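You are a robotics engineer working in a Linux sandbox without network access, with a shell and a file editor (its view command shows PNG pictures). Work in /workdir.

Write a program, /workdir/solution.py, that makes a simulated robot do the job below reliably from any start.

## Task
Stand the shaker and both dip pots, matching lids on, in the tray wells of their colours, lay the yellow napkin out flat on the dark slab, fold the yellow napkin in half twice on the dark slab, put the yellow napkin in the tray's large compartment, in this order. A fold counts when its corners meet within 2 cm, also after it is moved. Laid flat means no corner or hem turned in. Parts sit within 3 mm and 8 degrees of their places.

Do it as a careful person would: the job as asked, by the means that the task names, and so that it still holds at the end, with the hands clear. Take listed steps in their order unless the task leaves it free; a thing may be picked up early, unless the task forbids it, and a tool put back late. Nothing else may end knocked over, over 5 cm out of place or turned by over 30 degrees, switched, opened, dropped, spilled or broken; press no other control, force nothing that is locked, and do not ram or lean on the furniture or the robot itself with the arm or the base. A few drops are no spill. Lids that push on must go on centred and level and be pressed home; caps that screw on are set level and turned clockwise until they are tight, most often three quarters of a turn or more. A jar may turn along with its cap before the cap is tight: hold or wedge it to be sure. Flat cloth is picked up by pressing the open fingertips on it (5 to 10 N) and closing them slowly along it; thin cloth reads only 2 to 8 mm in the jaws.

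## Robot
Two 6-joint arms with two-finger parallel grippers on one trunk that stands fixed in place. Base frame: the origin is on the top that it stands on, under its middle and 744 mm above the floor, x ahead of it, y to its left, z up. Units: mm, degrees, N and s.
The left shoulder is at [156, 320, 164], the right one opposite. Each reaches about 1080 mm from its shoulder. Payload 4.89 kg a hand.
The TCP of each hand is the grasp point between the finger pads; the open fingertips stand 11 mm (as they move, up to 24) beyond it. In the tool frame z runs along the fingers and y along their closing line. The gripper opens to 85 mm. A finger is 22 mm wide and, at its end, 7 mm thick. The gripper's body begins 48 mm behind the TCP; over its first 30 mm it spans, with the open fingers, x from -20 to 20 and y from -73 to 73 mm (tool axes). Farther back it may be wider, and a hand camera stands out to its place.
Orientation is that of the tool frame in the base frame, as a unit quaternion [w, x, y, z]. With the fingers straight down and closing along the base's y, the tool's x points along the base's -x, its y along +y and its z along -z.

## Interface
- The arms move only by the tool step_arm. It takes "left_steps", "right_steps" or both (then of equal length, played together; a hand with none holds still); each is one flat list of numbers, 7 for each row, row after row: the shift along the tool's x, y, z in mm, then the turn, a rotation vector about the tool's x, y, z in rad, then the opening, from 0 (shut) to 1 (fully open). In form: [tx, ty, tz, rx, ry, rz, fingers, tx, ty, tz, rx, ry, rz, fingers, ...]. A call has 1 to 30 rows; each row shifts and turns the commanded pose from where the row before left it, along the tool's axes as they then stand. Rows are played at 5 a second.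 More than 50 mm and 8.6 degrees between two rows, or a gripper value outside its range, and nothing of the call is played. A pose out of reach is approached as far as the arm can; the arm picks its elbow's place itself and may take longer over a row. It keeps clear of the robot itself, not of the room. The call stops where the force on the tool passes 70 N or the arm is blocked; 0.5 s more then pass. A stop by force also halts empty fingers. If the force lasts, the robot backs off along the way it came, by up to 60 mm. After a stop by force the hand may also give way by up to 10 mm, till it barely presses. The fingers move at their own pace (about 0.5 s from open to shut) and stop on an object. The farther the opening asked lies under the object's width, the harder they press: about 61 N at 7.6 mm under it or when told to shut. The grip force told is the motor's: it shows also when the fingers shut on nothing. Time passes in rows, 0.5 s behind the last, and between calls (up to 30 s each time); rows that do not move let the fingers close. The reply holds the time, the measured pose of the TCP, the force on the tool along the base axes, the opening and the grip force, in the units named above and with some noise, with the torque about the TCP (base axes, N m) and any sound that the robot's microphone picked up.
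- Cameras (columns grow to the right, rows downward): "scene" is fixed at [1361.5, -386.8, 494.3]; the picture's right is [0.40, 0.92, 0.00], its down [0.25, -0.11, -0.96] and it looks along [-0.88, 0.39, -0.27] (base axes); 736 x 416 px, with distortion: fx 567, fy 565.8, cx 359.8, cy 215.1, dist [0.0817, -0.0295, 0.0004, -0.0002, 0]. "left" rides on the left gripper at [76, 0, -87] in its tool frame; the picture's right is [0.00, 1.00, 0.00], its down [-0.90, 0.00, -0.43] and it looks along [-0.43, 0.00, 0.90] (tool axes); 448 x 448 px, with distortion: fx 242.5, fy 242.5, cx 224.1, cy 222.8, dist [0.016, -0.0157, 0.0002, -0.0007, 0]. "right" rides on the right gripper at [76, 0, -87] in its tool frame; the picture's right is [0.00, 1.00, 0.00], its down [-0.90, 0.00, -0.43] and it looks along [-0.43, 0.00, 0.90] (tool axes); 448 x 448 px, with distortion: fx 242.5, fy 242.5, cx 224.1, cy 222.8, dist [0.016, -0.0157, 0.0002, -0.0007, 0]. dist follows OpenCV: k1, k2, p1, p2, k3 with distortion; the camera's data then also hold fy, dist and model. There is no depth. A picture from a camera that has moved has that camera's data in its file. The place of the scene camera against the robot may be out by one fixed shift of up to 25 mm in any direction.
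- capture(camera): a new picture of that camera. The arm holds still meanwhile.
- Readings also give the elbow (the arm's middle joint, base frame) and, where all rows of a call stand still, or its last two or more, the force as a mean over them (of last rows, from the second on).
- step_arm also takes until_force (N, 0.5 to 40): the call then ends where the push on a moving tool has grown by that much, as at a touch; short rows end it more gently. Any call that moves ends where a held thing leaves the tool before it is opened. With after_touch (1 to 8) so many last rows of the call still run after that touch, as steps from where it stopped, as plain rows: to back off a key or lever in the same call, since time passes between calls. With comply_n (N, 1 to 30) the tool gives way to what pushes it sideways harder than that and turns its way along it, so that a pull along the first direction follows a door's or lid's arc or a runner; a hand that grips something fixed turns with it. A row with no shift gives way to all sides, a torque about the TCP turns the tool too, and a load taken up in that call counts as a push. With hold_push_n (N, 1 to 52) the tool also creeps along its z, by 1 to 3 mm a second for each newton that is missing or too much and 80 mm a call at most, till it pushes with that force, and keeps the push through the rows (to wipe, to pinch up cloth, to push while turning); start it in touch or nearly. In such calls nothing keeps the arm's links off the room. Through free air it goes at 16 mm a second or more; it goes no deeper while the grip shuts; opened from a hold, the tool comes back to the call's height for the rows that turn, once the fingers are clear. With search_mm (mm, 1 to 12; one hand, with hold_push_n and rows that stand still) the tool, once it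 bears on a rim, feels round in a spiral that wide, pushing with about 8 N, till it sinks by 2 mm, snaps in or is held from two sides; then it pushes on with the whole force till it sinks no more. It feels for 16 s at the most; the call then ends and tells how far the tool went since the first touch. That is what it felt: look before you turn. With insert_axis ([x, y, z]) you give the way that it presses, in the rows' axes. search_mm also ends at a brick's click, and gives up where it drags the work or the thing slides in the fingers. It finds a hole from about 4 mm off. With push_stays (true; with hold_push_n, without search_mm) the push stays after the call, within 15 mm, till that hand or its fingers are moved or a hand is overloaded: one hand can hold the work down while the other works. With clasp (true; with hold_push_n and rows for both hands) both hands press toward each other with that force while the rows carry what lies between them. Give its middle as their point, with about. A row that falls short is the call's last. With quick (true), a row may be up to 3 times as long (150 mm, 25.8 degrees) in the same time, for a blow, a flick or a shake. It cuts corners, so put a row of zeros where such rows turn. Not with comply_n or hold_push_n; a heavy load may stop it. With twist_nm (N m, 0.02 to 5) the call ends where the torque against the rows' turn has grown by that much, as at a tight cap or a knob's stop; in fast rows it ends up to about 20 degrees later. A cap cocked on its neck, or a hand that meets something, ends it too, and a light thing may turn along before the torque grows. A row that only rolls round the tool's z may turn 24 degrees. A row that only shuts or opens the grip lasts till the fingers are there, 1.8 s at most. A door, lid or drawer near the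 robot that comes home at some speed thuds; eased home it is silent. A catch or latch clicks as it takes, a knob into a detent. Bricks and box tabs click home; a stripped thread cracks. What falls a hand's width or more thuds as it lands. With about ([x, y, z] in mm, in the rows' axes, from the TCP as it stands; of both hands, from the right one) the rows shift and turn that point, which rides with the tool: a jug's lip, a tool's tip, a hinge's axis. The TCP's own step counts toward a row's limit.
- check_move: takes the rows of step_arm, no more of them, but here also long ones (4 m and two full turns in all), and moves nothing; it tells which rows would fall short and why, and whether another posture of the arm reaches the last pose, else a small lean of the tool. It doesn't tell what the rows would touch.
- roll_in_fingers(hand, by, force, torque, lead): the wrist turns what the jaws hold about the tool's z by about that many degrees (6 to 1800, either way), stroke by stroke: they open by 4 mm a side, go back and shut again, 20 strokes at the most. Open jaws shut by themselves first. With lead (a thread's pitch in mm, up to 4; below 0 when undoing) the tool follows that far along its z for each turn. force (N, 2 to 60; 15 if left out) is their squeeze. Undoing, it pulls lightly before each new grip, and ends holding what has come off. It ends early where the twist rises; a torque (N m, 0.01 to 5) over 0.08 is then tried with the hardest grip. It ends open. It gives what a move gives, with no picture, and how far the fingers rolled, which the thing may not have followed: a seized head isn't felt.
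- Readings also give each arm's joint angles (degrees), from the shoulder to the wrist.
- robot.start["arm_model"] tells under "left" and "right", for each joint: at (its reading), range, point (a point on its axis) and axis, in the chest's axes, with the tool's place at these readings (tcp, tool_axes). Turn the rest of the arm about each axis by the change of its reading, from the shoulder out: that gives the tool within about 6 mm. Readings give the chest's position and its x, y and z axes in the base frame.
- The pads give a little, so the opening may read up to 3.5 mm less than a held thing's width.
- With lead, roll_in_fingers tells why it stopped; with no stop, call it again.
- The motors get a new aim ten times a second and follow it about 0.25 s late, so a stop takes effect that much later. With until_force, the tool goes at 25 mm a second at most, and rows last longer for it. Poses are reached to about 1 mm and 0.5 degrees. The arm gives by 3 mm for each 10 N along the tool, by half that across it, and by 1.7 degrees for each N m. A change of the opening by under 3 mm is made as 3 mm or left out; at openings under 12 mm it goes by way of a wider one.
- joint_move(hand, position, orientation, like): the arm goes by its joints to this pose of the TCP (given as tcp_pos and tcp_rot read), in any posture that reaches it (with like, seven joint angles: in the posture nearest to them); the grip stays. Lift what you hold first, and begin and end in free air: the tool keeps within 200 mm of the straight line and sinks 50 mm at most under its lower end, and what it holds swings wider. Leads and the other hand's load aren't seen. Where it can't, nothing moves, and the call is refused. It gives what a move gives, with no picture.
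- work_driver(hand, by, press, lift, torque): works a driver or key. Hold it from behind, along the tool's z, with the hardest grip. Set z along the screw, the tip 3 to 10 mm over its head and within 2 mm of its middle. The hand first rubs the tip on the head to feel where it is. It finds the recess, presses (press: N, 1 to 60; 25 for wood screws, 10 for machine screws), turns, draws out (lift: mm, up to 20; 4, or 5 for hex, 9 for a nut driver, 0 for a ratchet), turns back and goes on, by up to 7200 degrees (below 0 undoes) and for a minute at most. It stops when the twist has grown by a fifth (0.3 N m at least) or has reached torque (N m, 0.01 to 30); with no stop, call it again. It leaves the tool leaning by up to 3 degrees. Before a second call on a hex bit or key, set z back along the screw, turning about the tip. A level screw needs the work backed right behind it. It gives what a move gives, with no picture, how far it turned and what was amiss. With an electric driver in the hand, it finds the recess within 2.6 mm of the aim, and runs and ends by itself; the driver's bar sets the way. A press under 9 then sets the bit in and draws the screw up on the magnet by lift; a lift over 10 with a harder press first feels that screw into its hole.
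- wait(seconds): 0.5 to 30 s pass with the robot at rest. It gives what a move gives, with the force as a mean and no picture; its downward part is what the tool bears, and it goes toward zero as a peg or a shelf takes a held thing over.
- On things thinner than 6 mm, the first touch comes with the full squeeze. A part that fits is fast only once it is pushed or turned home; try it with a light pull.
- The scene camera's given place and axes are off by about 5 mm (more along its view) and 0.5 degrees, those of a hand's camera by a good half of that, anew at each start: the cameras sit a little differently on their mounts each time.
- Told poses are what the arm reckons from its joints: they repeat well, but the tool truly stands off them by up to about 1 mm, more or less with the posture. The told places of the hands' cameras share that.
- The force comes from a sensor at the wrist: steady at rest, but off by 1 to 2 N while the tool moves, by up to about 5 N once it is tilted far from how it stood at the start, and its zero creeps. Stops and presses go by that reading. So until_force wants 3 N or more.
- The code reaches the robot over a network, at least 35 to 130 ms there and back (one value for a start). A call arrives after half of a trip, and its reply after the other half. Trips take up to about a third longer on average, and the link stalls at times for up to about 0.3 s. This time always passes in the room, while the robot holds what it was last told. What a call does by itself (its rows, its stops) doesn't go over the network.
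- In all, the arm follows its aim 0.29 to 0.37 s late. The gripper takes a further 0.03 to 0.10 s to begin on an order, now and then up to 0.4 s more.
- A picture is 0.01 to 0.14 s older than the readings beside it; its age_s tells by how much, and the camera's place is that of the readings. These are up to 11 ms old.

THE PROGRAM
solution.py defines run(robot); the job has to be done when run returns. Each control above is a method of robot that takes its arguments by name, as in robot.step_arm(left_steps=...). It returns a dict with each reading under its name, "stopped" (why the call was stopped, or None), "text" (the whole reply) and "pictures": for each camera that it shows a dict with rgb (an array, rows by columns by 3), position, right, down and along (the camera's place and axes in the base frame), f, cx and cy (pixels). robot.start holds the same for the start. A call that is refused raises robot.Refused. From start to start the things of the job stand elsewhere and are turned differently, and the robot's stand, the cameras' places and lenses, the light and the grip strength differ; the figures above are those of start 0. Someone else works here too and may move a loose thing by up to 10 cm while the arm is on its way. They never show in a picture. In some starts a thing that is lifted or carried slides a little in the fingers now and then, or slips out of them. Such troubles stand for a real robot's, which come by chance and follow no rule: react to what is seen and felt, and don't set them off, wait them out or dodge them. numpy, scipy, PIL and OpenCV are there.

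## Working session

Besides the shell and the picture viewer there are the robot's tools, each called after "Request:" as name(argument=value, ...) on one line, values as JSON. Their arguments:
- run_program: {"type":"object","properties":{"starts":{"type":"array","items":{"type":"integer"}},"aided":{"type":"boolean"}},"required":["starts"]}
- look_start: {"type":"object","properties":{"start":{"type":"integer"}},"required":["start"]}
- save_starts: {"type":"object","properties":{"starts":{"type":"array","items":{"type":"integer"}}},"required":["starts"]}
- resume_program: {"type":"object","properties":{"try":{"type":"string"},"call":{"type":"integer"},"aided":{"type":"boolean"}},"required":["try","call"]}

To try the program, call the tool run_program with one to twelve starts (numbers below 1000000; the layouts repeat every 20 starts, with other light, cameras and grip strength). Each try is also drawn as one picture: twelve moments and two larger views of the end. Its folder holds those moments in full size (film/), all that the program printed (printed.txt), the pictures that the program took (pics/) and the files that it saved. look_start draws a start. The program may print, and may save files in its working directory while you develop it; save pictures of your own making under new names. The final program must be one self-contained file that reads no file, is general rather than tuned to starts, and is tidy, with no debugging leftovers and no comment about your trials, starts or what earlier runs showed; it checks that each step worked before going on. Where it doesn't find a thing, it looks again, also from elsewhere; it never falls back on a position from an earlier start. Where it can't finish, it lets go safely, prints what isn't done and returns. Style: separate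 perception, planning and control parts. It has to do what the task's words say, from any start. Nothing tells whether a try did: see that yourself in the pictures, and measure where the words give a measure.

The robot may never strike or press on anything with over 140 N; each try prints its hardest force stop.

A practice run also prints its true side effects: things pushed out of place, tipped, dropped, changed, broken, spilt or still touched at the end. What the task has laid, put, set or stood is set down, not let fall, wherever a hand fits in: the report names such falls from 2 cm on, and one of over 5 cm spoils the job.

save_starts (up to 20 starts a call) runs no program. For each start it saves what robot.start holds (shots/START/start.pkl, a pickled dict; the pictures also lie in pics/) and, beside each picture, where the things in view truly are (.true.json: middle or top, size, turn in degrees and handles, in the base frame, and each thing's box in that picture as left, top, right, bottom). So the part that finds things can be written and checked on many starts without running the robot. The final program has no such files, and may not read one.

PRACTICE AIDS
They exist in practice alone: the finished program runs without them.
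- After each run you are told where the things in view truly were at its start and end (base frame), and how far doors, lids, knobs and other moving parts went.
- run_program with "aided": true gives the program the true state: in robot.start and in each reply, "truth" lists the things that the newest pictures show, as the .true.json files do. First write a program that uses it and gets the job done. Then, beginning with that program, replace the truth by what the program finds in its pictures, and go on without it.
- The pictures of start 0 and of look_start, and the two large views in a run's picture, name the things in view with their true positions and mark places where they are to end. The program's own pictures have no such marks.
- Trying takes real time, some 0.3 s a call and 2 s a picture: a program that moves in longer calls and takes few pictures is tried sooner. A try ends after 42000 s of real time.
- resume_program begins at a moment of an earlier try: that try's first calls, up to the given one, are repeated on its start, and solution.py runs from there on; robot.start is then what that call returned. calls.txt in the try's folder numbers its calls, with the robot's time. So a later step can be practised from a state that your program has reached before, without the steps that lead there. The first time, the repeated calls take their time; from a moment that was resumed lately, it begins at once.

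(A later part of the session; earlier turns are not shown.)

```bash
cd /workdir && cat src/00_head.py src/20_napkin.py src/40_plan.py
```

```text
"""Set a tasting tray: shaker and lidded dip pots into their wells, then the napkin, laid flat and folded twice.

Units are mm, degrees and N; places are in the robot's base frame. The parts of this file:
geometry, perception (pictures -> places), planning (places -> poses and paths),
control (paths -> robot calls) and the job itself.
"""
import itertools
import re
from collections import namedtuple

import cv2
import numpy as np
from scipy import ndimage, optimize
from scipy.spatial.transform import Rotation

HANDS = ("left", "right")
OTHER = {"left": "right", "right": "left"}
UP = np.array([0.0, 0.0, 1.0])
FULL_OPENING = 85.0


class Trouble(Exception):
    """A step did not work out."""


class NoWay(Trouble):
    """An arm has no clear way to a pose."""


# ======================================================================================
# Geometry
# ======================================================================================

Pose = namedtuple("Pose", "pos rot")
Capsules = namedtuple("Capsules", "starts ends radii")


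def first(findings):
    """The first finding that isn't None, else None."""
    return next((finding for finding in findings if finding is not None), None)


def unit(v):
    v = np.asarray(v, float)
    return v / (np.linalg.norm(v, axis=-1, keepdims=True) + 1e-12)


def dot(a, b):
    return (a * b).sum(-1)


def span(a, b):
    """Level distance between two places."""
    return float(np.hypot(a[0] - b[0], a[1] - b[1]))


def at_height(xy, z):
    return np.array([xy[0], xy[1], z], float)


def heading(degrees):
    return np.array([np.cos(np.radians(degrees)), np.sin(np.radians(degrees))])


def bearing(v):
    return float(np.degrees(np.arctan2(v[1], v[0])))


def left_of(v):
    return np.array([-v[1], v[0]])


def wrap(degrees, period=360.0):
    return (degrees + period / 2) % period - period / 2


def ramp(value, low, high):
    return np.clip((value - low) / (high - low), 0, 1)


def turn(axis, degrees):
    return Rotation.from_rotvec(np.radians(degrees) * unit(axis)).as_matrix()


def angle_between(rot_a, rot_b):
    return float(np.degrees(Rotation.from_matrix(rot_a.T @ rot_b).magnitude()))


def tool_rot(yaw=0.0, tilt=0.0):
    """Fingers down, closing across the heading `yaw`; `tilt` leans the hand toward that heading."""
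    return turn(UP, yaw) @ np.diag([-1.0, 1.0, -1.0]) @ turn([0, 1, 0], tilt)


def leaned(rot, toward, degrees):
    """The orientation `rot` with the back of the hand leaned toward a level direction."""
    return turn([-toward[1], toward[0], 0.0], degrees) @ rot


def between(a, b, t):
    swing = Rotation.from_matrix(a.rot.T @ b.rot).as_rotvec()
    return Pose(a.pos + (b.pos - a.pos) * t, a.rot @ Rotation.from_rotvec(swing * t).as_matrix())


def shifted(pose, by):
    return Pose(pose.pos + np.asarray(by, float), pose.rot)


def stack(poses):
    return Pose(np.array([pose.pos for pose in poses]), np.array([pose.rot for pose in poses]))


def segment_distance(a0, a1, b0, b1):
    """Shortest distance between two line segments; works on arrays of them."""
    da, db, r = a1 - a0, b1 - b0, a0 - b0
    aa, bb, ab = dot(da, da) + 1e-9, dot(db, db) + 1e-9, dot(da, db)
    ar, br = dot(da, r), dot(db, r)
    s = np.clip((ab * br - ar * bb) / (aa * bb - ab * ab + 1e-9), 0, 1)
    t = np.clip((ab * s + br) / bb, 0, 1)
    s = np.clip((ab * t - ar) / aa, 0, 1)
    return np.linalg.norm(r + da * s[..., None] - db * t[..., None], axis=-1)


def capsules(items):
    """Capsules from a list of (end, end, radius); the ends may be arrays of places."""
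    starts, ends, radii = zip(*items)
    return Capsules(np.stack(starts, -2).astype(float), np.stack(ends, -2).astype(float), np.array(radii, float))


def part(shapes, which):
    return Capsules(shapes.starts[..., which, :], shapes.ends[..., which, :], shapes.radii[which])


def joined(*shapes):
    return Capsules(*(np.concatenate(field) for field in zip(*shapes)))


def gap(a, b):
    """Smallest gap between two sets of capsules."""
    distances = segment_distance(a.starts[..., :, None, :], a.ends[..., :, None, :],
                                 b.starts[..., None, :, :], b.ends[..., None, :, :])
    return (distances - a.radii[:, None] - b.radii).min((-2, -1))


def tip_reach(opening):
    """How far the fingertips stand beyond the TCP at an opening."""
    return float(np.interp(opening, [0, 12, 30, 43.3, 55.4, 68.5, 85.3], [23.7, 23.9, 23.3, 22, 19.7, 16.3, 10.5]))




# ======================================================================================
# Perception: the napkin
# ======================================================================================

# A straight stretch of the outline, with the cloth on its left; `square` tells at which ends it makes a right angle.
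Edge = namedtuple("Edge", "start end square")


def fit_line(points):
    """A place on the line through points, and its direction from the first of them toward the last."""
    direction, place = cv2.fitLine(points.astype(np.float32), cv2.DIST_L1, 0, 0.01, 0.01).reshape(2, 2).astype(float)
    return place, direction * np.copysign(1, direction @ (points[-1] - points[0]))


def find_napkin(views, grid, on_wood):
    """The napkin on a grid of 1 mm, if the views show all of it. `on_wood` marks where the ground is yellowish too."""
    colours = np.array([cv2.GaussianBlur(view.colours(grid), (5, 5), 1.0) for view in views])
    seen = np.isfinite(colours).all(-1)
    colours = np.take_along_axis(np.nan_to_num(colours), seen.argmax(0)[None, ..., None], axis=0)[0]
    red, green, blue = np.moveaxis(tone(colours), -1, 0)
    gold = (green - blue) * (red - green > -0.04) * (red - green < 0.8 * (green - blue))
    full = np.sort(gold, axis=None)[-9000]
    cloth = np.uint8(gold > full * np.where(on_wood, 0.76, 0.5))
    cloth = cv2.morphologyEx(cv2.morphologyEx(cloth, cv2.MORPH_OPEN, disc(3)), cv2.MORPH_CLOSE, disc(5))
    outlines = cv2.findContours(cloth, cv2.RETR_EXTERNAL, cv2.CHAIN_APPROX_NONE)[0]
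    if full < 0.55 or not outlines:
        return None
    cells = tuple(max(outlines, key=cv2.contourArea)[:, 0, ::-1].T)
    napkin = Napkin(grid[cells][:, :2])
    return napkin if napkin.area > 8000 and ndimage.binary_erosion(seen.any(0), iterations=3)[cells].all() else None


class Napkin:
    """The napkin as its outline, which runs counterclockwise, shows it from above."""

    def __init__(self, outline):
        self.outline = outline
        self.contour = outline.astype(np.float32)
        moments = cv2.moments(self.contour[:, None])
        self.area = moments["m00"]
        self.centre = np.array([moments["m10"], moments["m01"]]) / self.area

    def depth(self, place):
        """How far a place lies inside the outline."""
        return cv2.pointPolygonTest(self.contour, (float(place[0]), float(place[1])), True)

    def chord(self, place, direction):
        """How far the cloth reaches back (below 0) and ahead from a place along a direction."""
        offsets = self.outline - place
        sides = offsets @ left_of(direction) > 0
        crossings = offsets[sides != np.roll(sides, 1)] @ direction
        if self.depth(place) < 1:
            return np.zeros(2)
        return np.array([crossings[crossings < 0].max(), crossings[crossings > 0].min()])

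    def edges(self, band):
        """The straight stretches of the outline, cut to where a band of this depth along them is all cloth."""
        bends = cv2.approxPolyDP(self.contour, 8, True)[:, 0]
        marks = sorted(np.linalg.norm(self.outline - bend, axis=1).argmin() for bend in bends)
        for begin, end in zip(marks, marks[1:] + [marks[0] + len(self.outline)]):
            points = self.outline.take(range(begin + 8, end - 8), axis=0, mode="wrap")
            if len(points) > 50:
                place, along = fit_line(points)
                rim, shallow, middle, deep = (self.chord(place + depth * left_of(along), along) for depth in (6, 25, band, 85))
                back, ahead = max(rim[0], shallow[0], middle[0]), min(rim[1], shallow[1], middle[1])
                square = (abs(deep - shallow) < 14) & (abs(middle - shallow) < 12) & (abs(rim - shallow) < 25)
                yield Edge(place + back * along, place + ahead * along, square)

    def corners(self):
        """The corners of the four-sided figure that the outline follows best."""
        corners = cv2.boxPoints(cv2.minAreaRect(self.contour)).astype(float)
        for reach in (40, 14, 7):
            lines = []
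            for start, end in zip(corners, np.roll(corners, -1, axis=0)):
                along, offsets = unit(end - start), self.outline - (start + end) / 2
                near = (abs(offsets @ along) < 0.4 * span(start, end)) & (abs(offsets @ left_of(along)) < reach)
                place, along = fit_line(self.outline[near]) if near.sum() > 30 else (start, along)
                lines.append([*left_of(along), -left_of(along) @ place])
            crossings = np.cross(np.roll(lines, 1, axis=0), lines)
            corners = crossings[:, :2] / crossings[:, 2:]
        return corners

    def tip(self):
        """The place on the outline that sticks out farthest."""
        return self.outline[np.linalg.norm(self.outline - self.centre, axis=1).argmax()]


TRAVEL_HEIGHT = 125.0
GRIP_TILTS = (0, 15, 30, 45, 55)
GRIP_MARGIN = 24.0


def grip_line(thing, rot, level):
    """The poses by which a hand comes down on a thing: to look at it, over it, just clear of it and holding it."""
    shape, along = thing.shape, rot[:, 2]
    pad = thing.foot + (shape.tips + 11 * abs(rot[2, 0]) - 10 * along[2]) * UP
    hold = pad - (tip_reach(shape.width) - 10) * along
    near = hold + 26 * UP
    sight = rot @ unit([max(rot[2, 0] / along[2], -0.22), 0, 1])
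    lens_on_foot = thing.foot - rot @ CAMERA_MOUNT
    look = lens_on_foot - sight * max(255 + shape.tips, (lens_on_foot[2] - level - TRAVEL_HEIGHT - 35) / sight[2])
    return [Pose(place, rot) for place in (look, near + 55 * unit(UP - along), near, hold)]


class Planner:
    """Chooses postures and paths that keep clear of the robot, the table, the wall and the things."""

    def __init__(self, site):
        self.site = site
        self.random = np.random.default_rng(0)
        self.unreached = {hand: [] for hand in HANDS}

    def room(self, hand, joints, opening=FULL_OPENING, other=None, travelling=False, things=None):
        """Room (mm) of postures to everything known, and to the other arm if its joint angles are given."""
        links = arm_shape(hand, np.nan_to_num(joints), opening)[1]
        moving = part(links, MOVING)
        lows = np.minimum(moving.starts[..., 2], moving.ends[..., 2]) - moving.radii - self.site.level
        rooms = [own_room(joints, links),
                 lows[..., 1:].min(-1) - TRAVEL_HEIGHT if travelling else 4 * (lows[..., :-2].min(-1) - 12)]
        if self.site.wall is not None:
            normal, distance = self.site.wall
            rooms.append(distance - 15 - (np.maximum(moving.starts @ normal, moving.ends @ normal) + moving.radii).max(-1))
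        if other is not None:
            rooms.append(mutual_room(links, arm_shape(OTHER[hand], np.nan_to_num(other), opening)[1]))
        if things is not None:
            rooms.append(2 * gap(moving, things))
        rooms += [np.where(self.effort(joints, posture) < 14, -1, np.inf) for posture in self.unreached[hand] if not travelling]
        return np.nan_to_num(np.min(np.broadcast_arrays(*rooms), axis=0), nan=-999.0)

    @staticmethod
    def effort(start, goal):
        return np.linalg.norm((goal - start) * [1, 1, 1, 0.6, 0.6, 0.4], axis=-1)

    def route(self, hand, start, goal, other):
        """Postures that lead from start to goal, straight or by way of others; None if there is no way."""
        least = min(self.room(hand, np.array([start, goal]), other=other, travelling=True).min() - 2, 5)

        def clear(a, b):
            steps = np.linspace(a, b, int(abs(b - a).max() / 2.5) + 2)
            return self.room(hand, steps, other=other, travelling=True).min() >= least

        if clear(start, goal):
            return [start, goal]
        spread = self.random.uniform(0.3, 1.5, (600, 1)) * [25, 20, 30, 20, 10, 50]
        ways = start + self.random.uniform(0, 1, (600, 6)) * (goal - start) + self.random.normal(0, spread)
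        places = arm_shape(hand, ways)[0].pos
        ways = ways[(self.room(hand, ways, other=other, travelling=True) > 10)
                    & (places[:, 0] > 0) & (abs(places[:, 1]) < 780) & (places[:, 2] < 650)]
        ways = ways[np.argsort(self.effort(start, ways) + self.effort(ways, goal))][:120]
        firsts, lasts = [], []
        for way in ways:
            first, last = clear(start, way), clear(way, goal)
            if first and last:
                return [start, way, goal]
            firsts += [way] * int(first)
            lasts += [way] * int(last)
        return next(([start, a, b, goal] for a, b in itertools.product(firsts[:15], lasts[:15]) if clear(a, b)), None)

    def rests(self, hand, roll=0.0):
        """Raised postures in which an arm can wait."""
        rests = np.array([[swing, lift, bend, lift + bend, 90, roll] for swing in range(-90, 21, 15)
                          for lift, bend in ((-15, 100), (0, 80), (15, 50))], float)
        return rests[self.room(hand, rests, travelling=True) > 5]

    def room_from_resting(self, hand, work):
        """The room that the other arm can leave to each row of postures by waiting in the right place."""
        links = arm_shape(hand, np.nan_to_num(work))[1]
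        return np.max([mutual_room(links, arm_shape(OTHER[hand], rest)[1]).min(-1) for rest in self.rests(OTHER[hand])], axis=0)

    def best_rest(self, hand, joints, work):
        """Where an arm waits while the other takes the postures `work`."""
        rests = np.vstack([joints, self.rests(hand, joints[5])])
        rooms = mutual_room(arm_shape(OTHER[hand], work)[1], arm_shape(hand, rests[:, None])[1])
        worth = np.minimum(rooms, 60).mean(-1) + 4 * np.minimum(rooms.min(-1), 30)
        return rests[np.argmax(worth - 0.1 * self.effort(joints, rests))]

    def view_pose(self, hand, target, distance, joints, rots, sight):
        """The handiest pose from which a hand's camera sees a place, with no part of its arm or the trunk between.

        `sight` is the angle between the fingers and the line of sight.
        """
        lenses = target - distance * rots @ turn([0, 1, 0], -sight) @ UP
        poses = Pose(lenses - rots @ CAMERA_MOUNT, rots)
        postures = arm_joints(hand, poses)
        ray = capsules([(lenses, target + 0 * lenses, 25)])
        arm = part(arm_shape(hand, np.nan_to_num(postures))[1], ARM)
        rooms = np.min([self.room(hand, postures), self.room(hand, postures, travelling=True),
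                        self.room_from_resting(hand, postures[:, None]), gap(ray, arm), gap(ray, TRUNK)], axis=0)
        if rooms.max() < 3:
            return None
        worth = np.minimum(rooms, 25) - 0.15 * self.effort(joints, np.nan_to_num(postures))
        best = np.argmax(np.where(rooms < 3, -np.inf, worth))
        return Pose(poses.pos[best], rots[best])

    def best_grip(self, hand, thing, tilt, joints):
        """The best way to hold a thing where it stands with a given tilt: its worth, orientation and posture."""
        lines = [grip_line(thing, tool_rot(yaw, tilt), self.site.level) for yaw in range(0, 360, 10)]
        postures = arm_joints(hand, stack([stack(line) for line in lines]))
        others = self.site.obstacles(apart_from=thing)
        rooms = self.room(hand, postures, thing.shape.width + GRIP_MARGIN, things=others).min(-1)
        usable = rooms > 1
        if usable.any():
            rooms[usable] = np.minimum(rooms[usable], self.room_from_resting(hand, postures[usable]))
        worth = np.where(rooms > 1, np.minimum(rooms, 24) - 0.3 * tilt - 0.03 * self.effort(joints, postures[:, 0]), -np.inf)
        best = worth.argmax()
        return worth[best], lines[best][0].rot, postures[best, 0]

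    def transfer(self, thing, foot, joints):
        """The hand, of those in `joints`, and its two orientations that best bring a thing to a place; None if none can."""
        best, most = None, -np.inf
        for tilt, hand in itertools.product(GRIP_TILTS, joints):
            if most > 2 * (24 - 0.3 * tilt):
                break
            taking, take_rot, posture = self.best_grip(hand, thing, tilt, joints[hand])
            if np.isfinite(taking):
                putting, put_rot, _ = self.best_grip(hand, thing._replace(foot=foot), tilt, posture)
                if taking + putting > most:
                    best, most = (hand, take_rot, put_rot), taking + putting
        return best
```

```bash
cd /workdir && cat src/45_drape.py src/50_control.py src/52_draping.py
```

```text
# ======================================================================================
# Planning: cloth
# ======================================================================================

# Cloth is moved in one way only: it is pinched up by one hand or two, lifted till it hangs,
# and laid down again in a forward sweep. The fingers close along the forward heading, `yaw`.
Grasp = namedtuple("Grasp", "middle yaw half")  # two hands stand `half` to either side of the middle; 0 for one hand
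Lay = namedtuple("Lay", "end yaw cost")  # where the middle ends up, and how much worse that is than the best choice
Hold = namedtuple("Hold", "side turn tilt")  # one hand's side (1 is left), and its orientation against the heading

# `hang` is the cloth's length under the fingertips, `lift` the height at which it starts to travel, `cruise`
# the height at which it arrives, `run` the sweep's length and `leans` the choice of leans at the sweep's two ends.
Manner = namedtuple("Manner", "spreads opening release hang lift cruise run leans")


class Drape(namedtuple("Drape", "grasp lay manner lean holds")):
    """One move of the cloth."""

    REACH, LIFT, SWING, SWEEP, LEAVE = np.s_[:3], np.s_[3:5], np.s_[5:13], np.s_[13:19], np.s_[19:]

    def stances(self):
        """The way of the fingertips, as rows of x, y, z, yaw, half and forward lean."""
        grasp, lay, manner, (early, late) = self[:4]
        forward, hover = at_height(heading(lay.yaw), 0), TRAVEL_HEIGHT + 20

        def over_grasp(up, spread=0.0):
            return [*grasp.middle + up * UP, grasp.yaw, grasp.half + spread * (grasp.half > 0), 0]

        def before_end(back, up, lean):
            return [*lay.end - back * forward + up * UP, grasp.yaw + wrap(lay.yaw - grasp.yaw), grasp.half, lean]

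        return np.array([
            over_grasp(hover, 15), over_grasp(45), over_grasp(7),
            over_grasp(20), over_grasp(manner.lift),
            *np.linspace(over_grasp(manner.lift), before_end(manner.run, manner.cruise, early), 9)[1:],
            before_end(manner.run, manner.hang + 20, early), before_end(manner.run - 10, manner.hang + 2, early),
            *np.linspace(before_end(manner.run - 72, manner.hang - 30, early), before_end(25, 22, late), 3),
            before_end(0, 5, late),
            before_end(-0.5 * late, 30, late), before_end(-0.5 * late, hover, 0)])

    def poses(self, hold, opening=0.0):
        """A hand's poses at all stances. A tilted finger bears with its corner, and is set off by as much."""
        stances = self.stances()
        rots = Rotation.from_euler("ZY", stances[:, [3, 5]], degrees=True).as_matrix() @ tool_rot(hold.turn, hold.tilt)
        aside = hold.side * stances[:, 4] - 8 * np.sign(hold.turn * hold.tilt)
        tips = stances[:, :3] + np.c_[(aside * heading(stances[:, 3] + 90)).T, abs(rots[:, 2, :2]) @ [11, 7]]
        return Pose(tips - tip_reach(opening) * rots[..., 2], rots)

    def stations(self, phase, opening=0.0):
        """The stations of a phase for `Arms.glide`."""
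        ways = [[(Pose(*pose), opening) for pose in zip(*self.poses(hold, opening))][phase] for hold in self.holds.values()]
        return [dict(zip(self.holds, station)) for station in zip(*ways)]

    def sheet(self):
        """The hanging cloth on its way, as upright capsules."""
        stances = self.stances()[self.SWING.start + 1:self.SWEEP.stop]
        width = max(self.grasp.half + 10, 80) * np.c_[heading(stances[:, 3] + 90).T, np.zeros(len(stances))]
        drop = np.minimum(stances[:, 2:3] - self.lay.end[2], self.manner.hang) * UP
        return capsules([(stances[:, :3] + t * width, stances[:, :3] + t * width - drop, 6) for t in np.linspace(-1, 1, 9)])


class ClothPlanner:
    """Chooses where cloth is laid, and with which hands in which postures."""

    TILTS = (0, 15, -15, 30, -30)
    ENOUGH = 16.0

    def __init__(self, planner):
        self.planner, self.site = planner, planner.site

    def lays_on_slab(self, depth, width, lead, every):
        """Lays, every so many degrees, that leave a cloth of this size on the slab, its middle `lead` behind the hands."""
        slab, lays = self.site.slab, []
        corners = np.array(list(itertools.product((-depth / 2, depth / 2), (-width / 2, width / 2), [0])))
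        for yaw, ahead, left in itertools.product(slab.yaw + np.arange(0, 360, every), (12, 36), (0, 36, -36)):
            centre, axes = slab.centre + slab.axes() @ [ahead, left, 0], turn(UP, yaw)
            if slab.beyond(centre + corners @ axes.T).max() < -6:
                cost = 0.12 * np.hypot(ahead - 12, left) + 0.1 * abs(wrap(yaw - slab.yaw, 90))
                lays.append(Lay(centre + lead * axes[:, 0], yaw, cost))
        return lays

    def drape(self, grasps, lays, manner):
        """The best move that takes one of the grasps to one of the lays; None if there is none."""
        options = [(lay.cost + 0.04 * abs(wrap(lay.yaw - grasp.yaw)) + 6 * rank, Drape(grasp, lay, manner, lean, None))
                   for grasp, lay, (rank, lean) in itertools.product(grasps, lays, enumerate(manner.leans))]
        things = self.site.obstacles()
        best, most = None, -np.inf
        for cost, drape in sorted(options, key=lambda option: option[0]):
            if most > self.ENOUGH - cost - 8:
                break
            if gap(drape.sheet(), TRUNK if things is None else joined(TRUNK, things)).min() > 0:
                for hands in (HANDS, HANDS[::-1]):
                    worth, holds = self._pair(drape, *hands) if drape.grasp.half else self._single(drape, hands[0])
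                    if worth - cost > most:
                        best, most = drape._replace(holds=holds), worth - cost
        return best

    def _holds(self, drape, hand, side):
        """The holds with which a hand gets through a move on its own, each with its postures and its room."""
        holds = [Hold(side, *way) for way in itertools.product((90, -90), self.TILTS)]
        postures = arm_joints(hand, stack([drape.poses(hold) for hold in holds]))
        rooms = self.planner.room(hand, postures, drape.manner.release, things=self.site.obstacles()).min(-1)
        smooth = abs(np.diff(postures, axis=1)).max((1, 2)) < 100
        return [option for option, usable in zip(zip(holds, postures, rooms), smooth & (rooms > 1)) if usable]

    def _best(self, options):
        """Of (room, holds) pairs, the worth and the holds of the best one."""
        rated = [(min(room, self.ENOUGH) - sum((hold.tilt / 10) ** 2 for hold in holds.values()), holds)
                 for room, holds in options if room > 1]
        return max(rated, key=lambda option: option[0], default=(-np.inf, None))

    def _single(self, drape, hand):
        return self._best((min(room, self.planner.room_from_resting(hand, postures)), {hand: hold})
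                          for hold, postures, room in self._holds(drape, hand, 0))

    def _pair(self, drape, *hands):
        sides = [[(hold, arm_shape(hand, postures, drape.manner.release)[1], room)
                  for hold, postures, room in self._holds(drape, hand, side)] for hand, side in zip(hands, (1, -1))]
        pairs = (zip(*pair) for pair in itertools.product(*sides))
        return self._best((min(*rooms, mutual_room(*links).min(), stand_room(*links[::-1]).min()), dict(zip(hands, holds)))
                          for holds, links, rooms in pairs)
# ======================================================================================
# Control
# ======================================================================================

class Arms:
    """Turns poses in the base frame into the robot's relative steps, and keeps its latest readings."""

    MAX_ROWS = 30
    GIVE = 0.4  # mm by which a hand on cloth yields to each newton
    FELL_SHORT = "fell short"

    def __init__(self, robot, planner):
        self.robot = robot
        self.planner = planner
        self.readings = robot.start
        self.aim = {hand: self.pose(hand) for hand in HANDS}
        self.opening = {hand: 0.0 if self.readings[hand + "_grip_force"] > 5 else min(self.width(hand), FULL_OPENING)
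                        for hand in HANDS}

    def pose(self, hand):
        w, x, y, z = self.readings[hand + "_tcp_rot"]
        return Pose(np.array(self.readings[hand + "_tcp_pos"], float), Rotation.from_quat([x, y, z, w]).as_matrix())

    def width(self, hand):
        return float(self.readings[hand + "_width"])

    def force(self, hand):
        return np.array(self.readings[hand + "_ft_force"], float)

    def joints(self, hand):
        reckoned = arm_joints(hand, self.aim[hand])
        return np.delete(self.readings[hand + "_joint angles"], 2) if np.isnan(reckoned).any() else reckoned

    def wait(self, seconds=0.5):
        self.readings = self.robot.wait(seconds=seconds)

    def picture(self, camera):
        return self.robot.capture(camera=camera)["pictures"][camera]

    def _rows(self, hand, path):
        rows, last = [], self.aim[hand]
        for pose, opening in path:
            rows += [*(last.rot.T @ (pose.pos - last.pos)), *Rotation.from_matrix(last.rot.T @ pose.rot).as_rotvec(),
                     np.clip(opening / FULL_OPENING, 0, 1)]
            last = pose
        return [float(value) for value in rows]

    def _rebase(self, hands, trust):
        for hand in hands:
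            self.aim[hand] = between(self.aim[hand], self.pose(hand), trust)

    def _astray(self, hand):
        pose, aim = self.pose(hand), self.aim[hand]
        slack = 0.5 * np.linalg.norm(self.force(hand))
        return np.linalg.norm(pose.pos - aim.pos) > 7 + slack or angle_between(pose.rot, aim.rot) > 3 + slack / 2

    def play(self, paths, **options):
        """Plays one (pose, opening) a row for each hand. Returns why it stopped early, or None."""
        for start in range(0, len(next(iter(paths.values()))), self.MAX_ROWS):
            parts = {hand: path[start:start + self.MAX_ROWS] for hand, path in paths.items()}
            steps = {hand + "_steps": self._rows(hand, part) for hand, part in parts.items()}
            self.readings = self.robot.step_arm(**steps, **options)
            stopped = self.readings["stopped"]
            for hand, part in parts.items():
                self.aim[hand], self.opening[hand] = part[-1]
            if not stopped and not options and any(map(self._astray, parts)):
                self.wait()
                stopped = self.FELL_SHORT if any(map(self._astray, parts)) else None
            if stopped or options:
                self._rebase(parts, 1.0)
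            if stopped:
                return stopped
        return None

    def glide(self, *stations, step=45.0, **options):
        """Straight moves through stations, each {hand: pose} or {hand: (pose, opening)}, at `step` mm a row."""
        now = {hand: (self.aim[hand], self.opening[hand]) for station in stations for hand in station}
        paths = {hand: [] for hand in now}
        for station in stations:
            goal = {**now, **{hand: (to, now[hand][1]) if isinstance(to, Pose) else to for hand, to in station.items()}}
            rows = int(np.ceil(max(max(np.linalg.norm(goal[hand][0].pos - now[hand][0].pos) / step,
                                       angle_between(goal[hand][0].rot, now[hand][0].rot) / 8.0, 1) for hand in now)))
            for hand in now:
                paths[hand] += [(between(now[hand][0], goal[hand][0], k / rows), goal[hand][1])
                                for k in range(1, rows + 1)]
            now = goal
        return self.play(paths, **options)

    def move(self, *stations, step=45.0):
        """A glide through free air, where a stop is trouble."""
        stopped = self.glide(*stations, step=step)
        if stopped:
            raise (NoWay if stopped == self.FELL_SHORT else Trouble)("a move " + stopped)
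        self._rebase(stations[-1], 0.5)

    def grip(self, openings):
        return self.play({hand: [(self.aim[hand], opening)] * 2 for hand, opening in openings.items()})

    def touch(self, hand, depth, force=3.0, step=3.0):
        """Goes straight down till the tool meets something. Returns whether it did."""
        return bool(self.glide({hand: shifted(self.aim[hand], -depth * UP)}, step=step, until_force=force))

    def press(self, hands, force):
        """Lowers hands from just above the table till each of them bears on it with this force."""
        self.wait()
        free = {hand: self.force(hand)[2] for hand in hands}
        for _ in range(10):
            missing = {hand: force - self.force(hand)[2] + free[hand] for hand in hands}
            if max(map(abs, missing.values())) < 1.0:
                return
            self.play({hand: [(shifted(self.aim[hand], -(2.0 if lack > force - 0.5 else self.GIVE * lack) * UP),
                               self.opening[hand])] * 3 for hand, lack in missing.items()})

    def bearing_point(self, hand, height):
        """Presses down lightly and backs off; the change in the load tells where, at a height, the tool bears."""
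        start, loads = self.aim[hand], []
        for rise in (-1.5, 2.5):
            self.play({hand: [(shifted(start, rise * UP), self.opening[hand])] * 4})
            loads.append(np.append(self.force(hand), self.readings[hand + "_wrist_torque"]))
        force, torque = np.split(loads[0] - loads[1], 2)
        lever = (height - start.pos[2]) * force[:2] + left_of(torque)
        return at_height(start.pos[:2] + lever / max(force[2], 1.0), height)

    def rise(self, *hands):
        """Lifts hands straight up to the height for travel."""
        top = self.planner.site.level + TRAVEL_HEIGHT + 30
        low = {hand: shifted(self.aim[hand], (top - self.aim[hand].pos[2]) * UP)
               for hand in hands if self.aim[hand].pos[2] < top - 20}
        if low:
            self.glide(low)

    def let_go(self):
        """Sets down whatever the hands still hold, opens them and lifts them clear."""
        for hand in HANDS:
            if self.width(hand) > max(self.opening[hand] + 3, 8):
                self.touch(hand, self.aim[hand].pos[2] - self.planner.site.level - 20, force=5, step=5)
        self.grip({hand: min(self.width(hand) + 20, FULL_OPENING) for hand in HANDS})
        self.rise(*HANDS)
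        self.grip({hand: FULL_OPENING for hand in HANDS})

    def _swing(self, hand, goal):
        """Takes an arm to a posture by a clear way. Returns whether there was one."""
        if abs(goal - self.joints(hand)).max() < 0.05:
            return True
        route = self.planner.route(hand, self.joints(hand), goal, self.joints(OTHER[hand]))
        if route is None:
            return False
        fine = np.vstack([np.linspace(a, b, int(abs(b - a).max() * 3) + 2) for a, b in zip(route, route[1:])])
        poses, path = [Pose(*pose) for pose in zip(*arm_shape(hand, fine)[0])], [self.aim[hand]]
        for pose, following in zip(poses, poses[1:]):
            if np.linalg.norm(following.pos - path[-1].pos) > 47 or angle_between(following.rot, path[-1].rot) > 7.9:
                path.append(pose)
        try:
            self.move(*[{hand: pose} for pose in path[1:] + poses[-1:] * 3], step=49)
        except NoWay:
            return False
        return True

    def make_way(self, hand, poses):
        """Moves the other arm out of the way of poses that this hand is to take."""
        other = OTHER[hand]
        work = arm_joints(hand, stack(poses))
        work = np.vstack([np.linspace(self.joints(hand), work[0], 6), work])
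        self.rise(*HANDS)
        self._swing(other, self.planner.best_rest(other, self.joints(other), work))

    def travel(self, station, then=(), opening=FULL_OPENING):
        """Takes the hands of a station to their raised poses, and makes sure that they can go on from there."""
        leader = next(iter(station))
        self.make_way(leader, [poses[leader] for poses in (station, *then)])
        for hand, pose in station.items():
            if not self._swing(hand, arm_joints(hand, pose)):
                self._give_up(hand, pose)
        if then:
            steps = {hand + "_steps": self._rows(hand, [(poses[hand], opening) for poses in then]) for hand in station}
            short = re.search(r"(left|right) hand would fall short: rows? (\d+)", self.robot.check_move(**steps)["text"])
            if short:
                self._give_up(short[1], then[int(short[2]) - 1][short[1]])

    def _give_up(self, hand, pose):
        self.planner.unreached[hand].append(arm_joints(hand, pose))
        raise NoWay("no clear way for the %s arm" % hand)


class Draping:
    """Plays the moves of the cloth."""

    PINCH_PRESS, SMOOTHING_PRESS, LEAST_WIDTH = 5.0, 3.0, 0.6

    def __init__(self, arms):
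        self.arms = arms

    def reach(self, drape):
        """Brings the open fingers to just above the cloth, if the arms can go the whole way."""
        arms, opening = self.arms, drape.manner.opening
        hover, *later = [{hand: pose for hand, (pose, _) in station.items()} for station in drape.stations(np.s_[:], opening)]
        arms.travel(hover, later, drape.manner.release)
        arms.move(*drape.stations(drape.REACH, opening), step=30)

    def pinch(self, drape):
        """Presses the open fingertips on the cloth, shuts them along the table and lifts. Returns whether all hold."""
        arms, opening = self.arms, drape.manner.opening
        arms.press(drape.holds, self.PINCH_PRESS)
        growth = tip_reach(0) - tip_reach(opening)
        arms.play({hand: [(shifted(arms.aim[hand], -share * growth * arms.aim[hand].rot[:, 2]), 0) for share in (0.9, 1)]
                   for hand in drape.holds})
        arms.glide(drape.stations(drape.LIFT)[0], step=12)
        return self.holds(drape)

    def holds(self, drape):
        return all(self.arms.width(hand) > self.LEAST_WIDTH for hand in drape.holds)

    def follow(self, stations, step):
        """Goes through stations, and goes on if a hand loses the cloth, so that the other still lays it down."""
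        for _ in range(3):
            stopped = self.arms.glide(*stations, step=step)
            if not stopped:
                return
            if "left the tool" not in stopped:
                break
            distances = [sum(np.linalg.norm(pose.pos - self.arms.aim[hand].pos) for hand, (pose, _) in station.items())
                         for station in stations]
            stations = stations[np.argmin(distances):]
        raise Trouble("a move with the napkin " + stopped)

    def tighten(self, drape):
        """Draws two hands apart till the cloth between them is straight. Returns the move with that distance."""
        arms, left = self.arms, at_height(heading(drape.lay.yaw + 90), 0)
        before = {hand: arms.aim[hand] for hand in drape.holds}
        arms.glide({hand: shifted(before[hand], 20 * hold.side * left) for hand, hold in drape.holds.items()},
                   step=2, until_force=3)
        gain = np.mean([hold.side * left @ (arms.aim[hand].pos - before[hand].pos) for hand, hold in drape.holds.items()])
        print("taut", round(drape.grasp.half), round(gain))  # DEBUG
        return drape._replace(grasp=drape.grasp._replace(half=drape.grasp.half + gain - 3))

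    def smooth_out(self, drape):
        """Lets go on the table, with the front finger stroking the pinched cloth flat."""
        arms, forward = self.arms, at_height(heading(drape.lay.yaw), 0)
        arms.press(drape.holds, self.SMOOTHING_PRESS)
        arms.play({hand: [(shifted(arms.aim[hand], 0.72 * opening * forward + (tip_reach(opening) - tip_reach(0)) * UP), opening)
                          for opening in np.linspace(13, drape.manner.release, 5)] for hand in drape.holds})
        arms.move({hand: shifted(arms.aim[hand], 30 * UP) for hand in drape.holds}, step=15)

    def run(self, drape):
        """Plays a whole move. Returns whether the cloth stayed in all hands."""
        arms, manner = self.arms, drape.manner
        self.reach(drape)
        if not self.pinch(drape):
            arms.glide(drape.stations(drape.REACH)[-1])
            arms.grip({hand: manner.opening for hand in drape.holds})
            return False
        self.follow(drape.stations(drape.LIFT), 20)
        self.follow(drape.stations(drape.SWING), 30)
        if manner.spreads and drape.grasp.half:
            drape = self.tighten(drape)
        sweep = drape.stations(drape.SWEEP)
        self.follow(sweep[:1] * 6, 20)
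        self.follow(sweep, 20 if manner.spreads else 12)
        held = self.holds(drape)
        if manner.spreads:
            self.smooth_out(drape)
        else:
            arms.grip({hand: manner.release for hand in drape.holds})
            arms.move(drape.stations(drape.LEAVE, manner.release)[0], step=12)
        arms.move(drape.stations(drape.LEAVE, manner.release)[-1])
        return held
```

```bash
cd /workdir && cat src/55_eyes.py src/70_folding.py dev/harness.py dev/mock.py
```

```text
class Eyes:
    """Takes the hand cameras to where they are needed, and keeps the site up to date with what they show."""

    CALIBRATION_VIEWS = ((-90, 400, 17), (0, 430, 40), (90, 400, 17), (180, 330, 5))  # yaw, distance, tilt
    THINGS = (("red", "pot"), ("green", "pot"), ("red", "lid"), ("green", "lid"), ("grey", "shaker"))

    def __init__(self, arms):
        self.arms, self.planner, self.site = arms, arms.planner, arms.planner.site
        self.mounts = {hand: np.zeros(6) for hand in HANDS}
        self.whites = {hand: 1.0 for hand in HANDS}
        self.overviews = []

    def view(self, hand):
        own, other = (arm_shape(side, self.arms.joints(side))[1] for side in (hand, OTHER[hand]))
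        return View(self.arms.picture(hand), self.mounts[hand], self.whites[hand], joined(part(own, ARM), other, TRUNK))

    def aim_at(self, target, distance, hands=None, yaws=range(0, 360, 20), tilts=(17, 32, 2), sight=17):
        """Brings a camera to look at a place, from above if it can. Returns its hand, or None."""
        hands = hands or (HANDS if target[1] > 150 else HANDS[::-1])
        for tilt, hand, _ in itertools.product(tilts, hands, range(2)):
            rots = np.array([tool_rot(yaw, tilt) for yaw in yaws])
            pose = self.planner.view_pose(hand, np.asarray(target, float), distance, self.arms.joints(hand), rots, sight)
            if pose is not None:
                try:
                    self.arms.travel({hand: pose})
                    return hand
                except NoWay:
                    continue
        return None

    def look(self, target, distance, **how):
        """A view of a place, in a list that is empty if no camera gets there."""
        hand = self.aim_at(target, distance, **how)
        return [self.view(hand)] if hand else []

    def _assume_wall(self, normal):
        """Till the table's end has been seen, the room is taken to end where the left arm does."""
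        links = arm_shape("left", self.arms.joints("left"))[1]
        self.site.wall = normal, (np.maximum(links.starts @ normal, links.ends @ normal) + links.radii).max() + 18

    def find_bearings(self):
        """Finds the slab, and by its edges the table's height and how the cameras truly sit."""
        self._assume_wall(np.array([0.0, 1.0, 0.0]))
        slab = first(find_slab(view) for side in (-40, 140, -200) for view in self.look((320, side, 0), 520))
        if slab is None:
            raise Trouble("the dark slab isn't to be seen")
        self._assume_wall(slab.axes()[:, 1])
        pictures = [(hand, self.arms.picture(hand)) for hand in HANDS[::-1] for yaw, distance, tilt in self.CALIBRATION_VIEWS
                    if self.aim_at(slab.centre, distance, [hand], MIRROR[hand][1] * (yaw + np.arange(-40, 41, 20)), (tilt, 17))]
        self.site.slab, self.mounts = calibrate(pictures, slab)
        self.site.level = self.site.slab.centre[2]
        for hand in HANDS:
            views = [View(picture, self.mounts[hand]) for side, picture in pictures if side == hand]
            self.whites[hand] = table_white(views, self.site.slab) if views else 1.0

    def survey(self):
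        """Looks over the whole table, each time from other places, and finds its end."""
        slab, self.overviews = self.site.slab, []
        for ahead, left in ((0, 430), (-200, 130), (20, -130), (-200, -350), (60, -450)):
            target = slab.centre + slab.axes() @ at_height((ahead, left) + self.planner.random.uniform(-30, 30, 2), 0)
            self.overviews += self.look(target, 500)
        self.site.wall = find_wall(self.overviews, slab) or self.site.wall

    def take_stock(self):
        """Finds the tray and all things anew, and makes sure of each from close by."""
        self.survey()
        site, grid = self.site, self.site.grid()
        pattern = site.tray or tray_from_wells(site.level * UP, at_height((2 * WELL_PITCH, 0), site.level), 90)
        guess = find_tray(self.overviews, grid, pattern, ["well", "pot", "lid"] if site.tray else ["well"])
        tray = guess and first(measure_tray(view, guess) for view in self.look(guess.wells["grey"].foot, 290))
        if tray is None:
            raise Trouble("the tray isn't to be seen")
        site.tray, site.things = tray, {key: in_place(tray, key) for key in site.seated}
        for key in self.THINGS:
            if key not in site.seated:
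                guesses = likely_things(self.overviews, grid, site.free_room(grid) < 20, *key, tray.scale)
                guesses = [guess._replace(foot=site.ground(guess.foot)) for guess in guesses] + [in_place(tray, key)]
                found = first(measure_thing(view, guess) for guess in guesses for view in self.look(guess.circle(), 270))
                if found:
                    site.things[key] = found

    def see_napkin(self, place, reach):
        """The napkin from above, which is thought to lie within a reach of a place; else it is sought farther."""
        site, views = self.site, []
        squarely = site.slab.yaw + np.add.outer((0, 90, 180, 270), (-15, 0, 15)).ravel()
        for distance, off in ((max(2.35 * reach, 280), 0), (520, 0), (520, 130), (520, 130), (520, 200)):
            target = site.ground(place[:2] + off * heading(self.planner.random.uniform(0, 360)))
            views += (self.look(target, distance, yaws=squarely, tilts=(8, 20), sight=8)
                      or self.look(target, distance, tilts=(8, 20, 32), sight=8))
            grid = level_grid(place, 420, 1.0, site.ground(place)[2] + 3)
            napkin = views and find_napkin(views, grid, site.on_tray(grid))
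            if napkin:
                return napkin
        raise Trouble("the napkin isn't to be seen")


# ======================================================================================
# The job: the napkin
# ======================================================================================

class Folding:
    """Lays the napkin out flat, folds it twice and puts it into the tray."""

    OPENING, INSET, HEM = 38.0, 14.0, 27.0
    WAYS = 5

    def __init__(self, eyes):
        self.eyes, self.arms, self.site = eyes, eyes.arms, eyes.site
        self.planner, self.draping = ClothPlanner(eyes.planner), Draping(eyes.arms)
        self.side = 324.0
        self.heading = 0.0

    def look(self, reach=225):
        return self.eyes.see_napkin(self.site.slab.centre, reach)

    def move(self, choices, lays, manner):
        """Moves the napkin by the first choice of grasps that the arms can play."""
        for _ in range(self.WAYS):
            drape = first(self.planner.drape(grasps, lays, manner) for grasps in choices)
            if drape is None:
                break
            print("drape", round(drape.grasp.yaw), round(drape.grasp.half), round(wrap(drape.lay.yaw)), drape.lean, [(k[0], h.tilt) for k, h in drape.holds.items()])  # DEBUG
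            try:
                self.heading = drape.lay.yaw
                return self.draping.run(drape)
            except NoWay as no:
                print(no)  # DEBUG
                continue
        raise Trouble("the arms don't reach the napkin")

    def edge_grasp(self, edge):
        along = unit(edge.end - edge.start)
        middle = (edge.start + edge.end) / 2 + self.HEM * left_of(along)
        return Grasp(self.site.ground(middle), bearing(along) - 90, span(edge.start, edge.end) / 2 - self.INSET)

    def spread(self, napkin):
        side = self.side
        edges = [edge for edge in napkin.edges(50) if 130 < span(edge.start, edge.end) < side + 25]
        edges.sort(key=lambda edge: -span(edge.start, edge.end) - 150 * edge.square.sum())
        manner = Manner(True, self.OPENING, self.OPENING, side - 48, 80, side + 20, side - 5, ((0, 0), (20, 0), (-20, 0)))
        lays = self.planner.lays_on_slab(side, side, side / 2 - 44, 10)
        return self.move([[self.edge_grasp(edge)] for edge in edges], lays, manner)

    def shake_out(self, napkin, tip):
        outward = unit(tip - napkin.centre)
        grasp = Grasp(self.site.ground(tip - 38 * outward), bearing(outward), 0)
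        hang = 1.41 * self.side - 60
        manner = Manner(True, self.OPENING, self.OPENING, hang, hang + 90, hang + 90, hang, ((0, 0), (20, 0), (-20, 0)))
        return self.move([[grasp]], self.planner.lays_on_slab(340, 100, hang / 2 - 20, 30), manner)

    def fold(self, napkin, across):
        """Pinches the napkin up along the middle line that lies most nearly in the heading `across`."""
        corners = napkin.corners()
        middles = (corners + np.roll(corners, 1, axis=0)) / 2
        lines = sorted((middles[0::2], middles[1::2]), key=lambda ends: -abs(unit(ends[1] - ends[0]) @ heading(across)))
        (start, end), length = lines[0], span(*lines[1])
        grasps = [Grasp(self.site.ground((start + end) / 2), bearing(end - start) + side, span(start, end) / 2 - self.INSET)
                  for side in (90, -90)]
        hang = (length - self.OPENING) / 2 - 2
        manner = Manner(False, self.OPENING, 14, hang, hang + 40, hang + 40, hang + 70, ((0, 35), (0, 20)))
        return self.move([grasps], self.planner.lays_on_slab(length / 2, span(start, end), length / 4 - 10, 30), manner)

    def stow(self, napkin):
        corners, compartment = napkin.corners(), self.site.tray.compartment
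        middles = (corners + np.roll(corners, 1, axis=0)) / 2
        crease = middles[np.argmax(middles @ heading(self.heading))]
        outward, reach = unit(crease - corners.mean(0)), span(crease, corners.mean(0))
        grasp = Grasp(self.site.ground(crease - 17 * outward), bearing(outward), 0)
        hang = 2 * reach - 24
        manner = Manner(False, 44, 14, hang, hang + 100, hang + 100, hang + 35, ((0, 35), (0, 20), (20, 20), (0, 0)))
        lays = [Lay(compartment.centre + (reach - 20) * at_height(heading(yaw), 0), yaw, 0)
                for yaw in compartment.yaw + np.arange(0, 360, 90)]
        return self.move([[grasp]], lays, manner)

# ---------------- dev harness ----------------
import os, pickle, time, traceback, builtins
def print(*a):
    with open('log.txt','a') as f: f.write(' '.join(str(x) for x in a)+'\n')
def startno(): return int(os.getcwd().split('start')[-1].split('_')[0]) if 'start' in os.getcwd() else 0
def runno(): return int(os.path.basename(os.getcwd()).split('_')[0])
def things(r):
    t=r.get('truth') or []
    return {x['name']:x for x in (t if isinstance(t,list) else t['things'])}
class Proxy:
    def __init__(s,r):
        s._r=r; s.start=r.start; s.Refused=r.Refused; s.n=0; s.truth=things(r.start); s.npic=0; s.last=r.start
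    def __getattr__(s,name):
        f=getattr(s._r,name)
        def call(**kw):
            r=f(**kw); s.n+=1
            if name=='check_move':
                if 'every row' not in r['text']: print('   check',r['text'][:200])
                return r
            s.truth.update(things(r)); s.fresh=things(r)
            if name=='capture':
                s.npic+=1
                pickle.dump({'pic':r['pictures'][kw['camera']],'truth':things(r),'cam':kw['camera'],'read':{k:v for k,v in s.last.items() if k not in('pictures','truth','text')}},open('cap%03d.pk'%s.npic,'wb'))
                print('  #%d cap%03d %s'%(s.n,s.npic,kw['camera']))
            else:
                s.last=r
                hs=[h for h in HANDS if h+'_steps' in kw] or HANDS
                print('  #%d t%.1f'%(s.n,r['time']),name[:4],*['%s %s F%s w%.1f g%.0f'%(h[0].upper(),r[h+'_tcp_pos'],r[h+'_ft_force'],r[h+'_width'],r[h+'_grip_force']) for h in hs],(r['stopped'] or '')[:110], r.get('sound') or '')
            return r
        return call
def save(n,im): cv2.imwrite(n+'.png',im[...,::-1])
def run(robot):
    t0=time.time()
    try: main(Proxy(robot))
    except Exception:
        print(traceback.format_exc()); builtins.print('EXC',traceback.format_exc()[-300:])
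    print('real',round(time.time()-t0))
def report_rigid(robot):
    T=robot.truth
    if 'bamboo tasting tray' not in T: return
    tr=T['bamboo tasting tray']; sc=tr['size'][1]/322; A=turn(UP,tr['yaw']); z=tr['foot_top_z'][0]
    print('RIGID',*['%.1f/z%d/t%d'%(span(T[n]['centre'],T[n[:-4]]['centre'] if 'lid' in n else tr['centre']+A@[k*74.5,114.4,0]*sc),T[n]['foot_top_z'][0]-z,T[n]['tilt']) for n,k in(('pepper shaker',0),('salsa pot',-1),('guacamole pot',1),('salsa pot lid',-1),('guacamole pot lid',1)) if n in T])
def start_eyes(robot):
    eyes=Eyes(Arms(robot,Planner(Site()))); eyes.find_bearings(); pickle.dump((tuple(eyes.site.slab),eyes.mounts,eyes.whites),open('eyes.pk','wb')); return eyes
def nap_truth(robot):
    t=robot.truth['yellow napkin']; C=np.array(t['own_corners']); D=sorted(int(np.linalg.norm(C[i]-C[j])) for i in range(4) for j in range(i))
    return t,C,D
def note(robot,tag,nap):
    t,C,D=nap_truth(robot); Q=nap.corners(); print('tag',robot.npic,tag)
    print('>',tag,'open',t['lies_open'],'top',round(t['top_z']-C[:,2].min()),'D',[d for d in D if d<100] or D[:4],'vis',[int(span(a,b)) for a,b in zip(Q,np.roll(Q,1,0))],[int(-nap.depth(q)) for q in Q],round(nap.area**.5))
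    return t,C,D
"""kinematic mock: python3 dev/mock.py START [resume_cap.pk] -> runs solution.py in /tmp/mock/000_startS, pictures faked from a flat ortho texture"""
import sys,os,pickle,json,numpy as np,runpy,cv2,glob
from scipy.spatial.transform import Rotation as Rot
S=int(sys.argv[1]); st=pickle.load(open(f'/workdir/shots/{S%20}/start.pkl','rb')); T={}
for c in('scene','left','right'): T.update({t['name']:t for t in json.load(open(f'/workdir/shots/{S%20}/pics/000_{c}.true.json'))['things']})
tex=st['pictures']['scene']
if len(sys.argv)>2:
    d=pickle.load(open(sys.argv[2],'rb')); st.update(d['read']); T.update(d['truth']); tex=d['pic']
st['truth']=list(T.values()); z0=T['salsa pot']['foot_top_z'][0] if 'salsa pot' in T else -5
sl=T.get('dark slab',{'top':[316,68,z0],'yaw':-94,'name':'dark slab'}); T['dark slab']=sl; st['truth']=list(T.values()); WN=-np.array([np.cos(np.radians(sl['yaw'])),np.sin(np.radians(sl['yaw'])),0]); WD=WN@sl['top']+635
G=runpy.run_path('/workdir/solution.py')
class R:
    class Refused(Exception): pass
    def __init__(s):
        s.start=st; s.t=0; s.P={h:(np.array(st[h+'_tcp_pos']),Rot.from_quat(np.roll(st[h+'_tcp_rot'],-1)).as_matrix()) for h in('left','right')}; s.w={h:st[h+'_width'] for h in s.P}; s.minroom=999
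    def rep(s,stopped=None):
        r={'time':s.t,'stopped':stopped,'text':'every row is in reach','truth':st['truth']}
        for h,(p,M) in s.P.items():
            q=G['arm_joints'](h,G['Pose'](p,M))
            r.update({h+'_tcp_pos':p.round(1).tolist(),h+'_tcp_rot':np.roll(Rot.from_matrix(M).as_quat(),1).tolist(),h+'_ft_force':[0,0,0],h+'_width':max(s.w[h],1.8),h+'_grip_force':0 if s.w[h]>5 else 30,h+'_joint angles':np.insert(q,2,0).tolist()})
        return r
    def step_arm(s,left_steps=None,right_steps=None,**kw):
        A={h:np.reshape(v,(-1,7)) for h,v in(('left',left_steps),('right',right_steps)) if v is not None}; n=len(list(A.values())[0]); assert 1<=n<=30 and all(len(v)==n for v in A.values())
        for i in range(n):
            for h,v in A.items():
                r=v[i]; assert np.linalg.norm(r[:3])<=50 and np.degrees(np.linalg.norm(r[3:6]))<=8.6 and 0<=r[6]<=1,r
                p,M=s.P[h]; s.P[h]=(p+M@r[:3],M@Rot.from_rotvec(r[3:6]).as_matrix()); s.w[h]=r[6]*85
            q={h:G['arm_joints'](h,G['Pose'](*s.P[h])) for h in s.P}
            for h in A:
                o=G['OTHER'][h]; L=G['arm_shape'](h,q[h],s.w[h])[1]; room=np.nan_to_num(min(G['own_room'](q[h],L),G['mutual_room'](L,G['arm_shape'](o,q[o],s.w[o])[1]),WD-(np.maximum(L.starts@WN,L.ends@WN)+L.radii)[2:].max()),nan=-999)
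                if room<min(0,s.minroom-5): s.minroom=room; print('ROOM',round(float(room)),h,round(s.t,1),s.P[h][0].round(),q[h].round())
            s.t+=.2
            if 'until_force' in kw and min(s.P[h][0][2] for h in A)<z0+24: return s.rep('force changed')
        s.t+=.6; s.minroom=999; return s.rep()
    def wait(s,seconds): s.t+=seconds; return s.rep()
    def check_move(s,**kw): return s.rep()
    def capture(s,camera):
        pic=dict(st['pictures'][camera])
        if camera!='scene':
            p,M=s.P[camera]; pic.update(position=p+M@[76,0,-87],right=M[:,1],down=M@[-.9026,0,-.4305],along=M@[-.4305,0,.9026])
            v,u=np.mgrid[:448,:448]; d=pic['along']+((u-pic['cx'])/pic['f'])[...,None]*pic['right']+((v-pic['cy'])/pic['f'])[...,None]*pic['down']
            X=pic['position']+d*((z0-pic['position'][2])/np.minimum(d[...,2],-1e-3))[...,None]-tex['position']; z=X@tex['along']
            pic['rgb']=cv2.remap(np.asarray(tex['rgb']),(X@tex['right']/z*tex['f']+tex['cx']).astype('f'),(X@tex['down']/z*tex['f']+tex['cy']).astype('f'),1)
        return dict(s.rep(),pictures={camera:pic})
d=f'/tmp/mock/000_start{S}'; os.makedirs(d,exist_ok=True); os.chdir(d)
for f in glob.glob('*'): os.remove(f)
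r=R(); G['run'](r); print('mock done',S,round(r.t))
```

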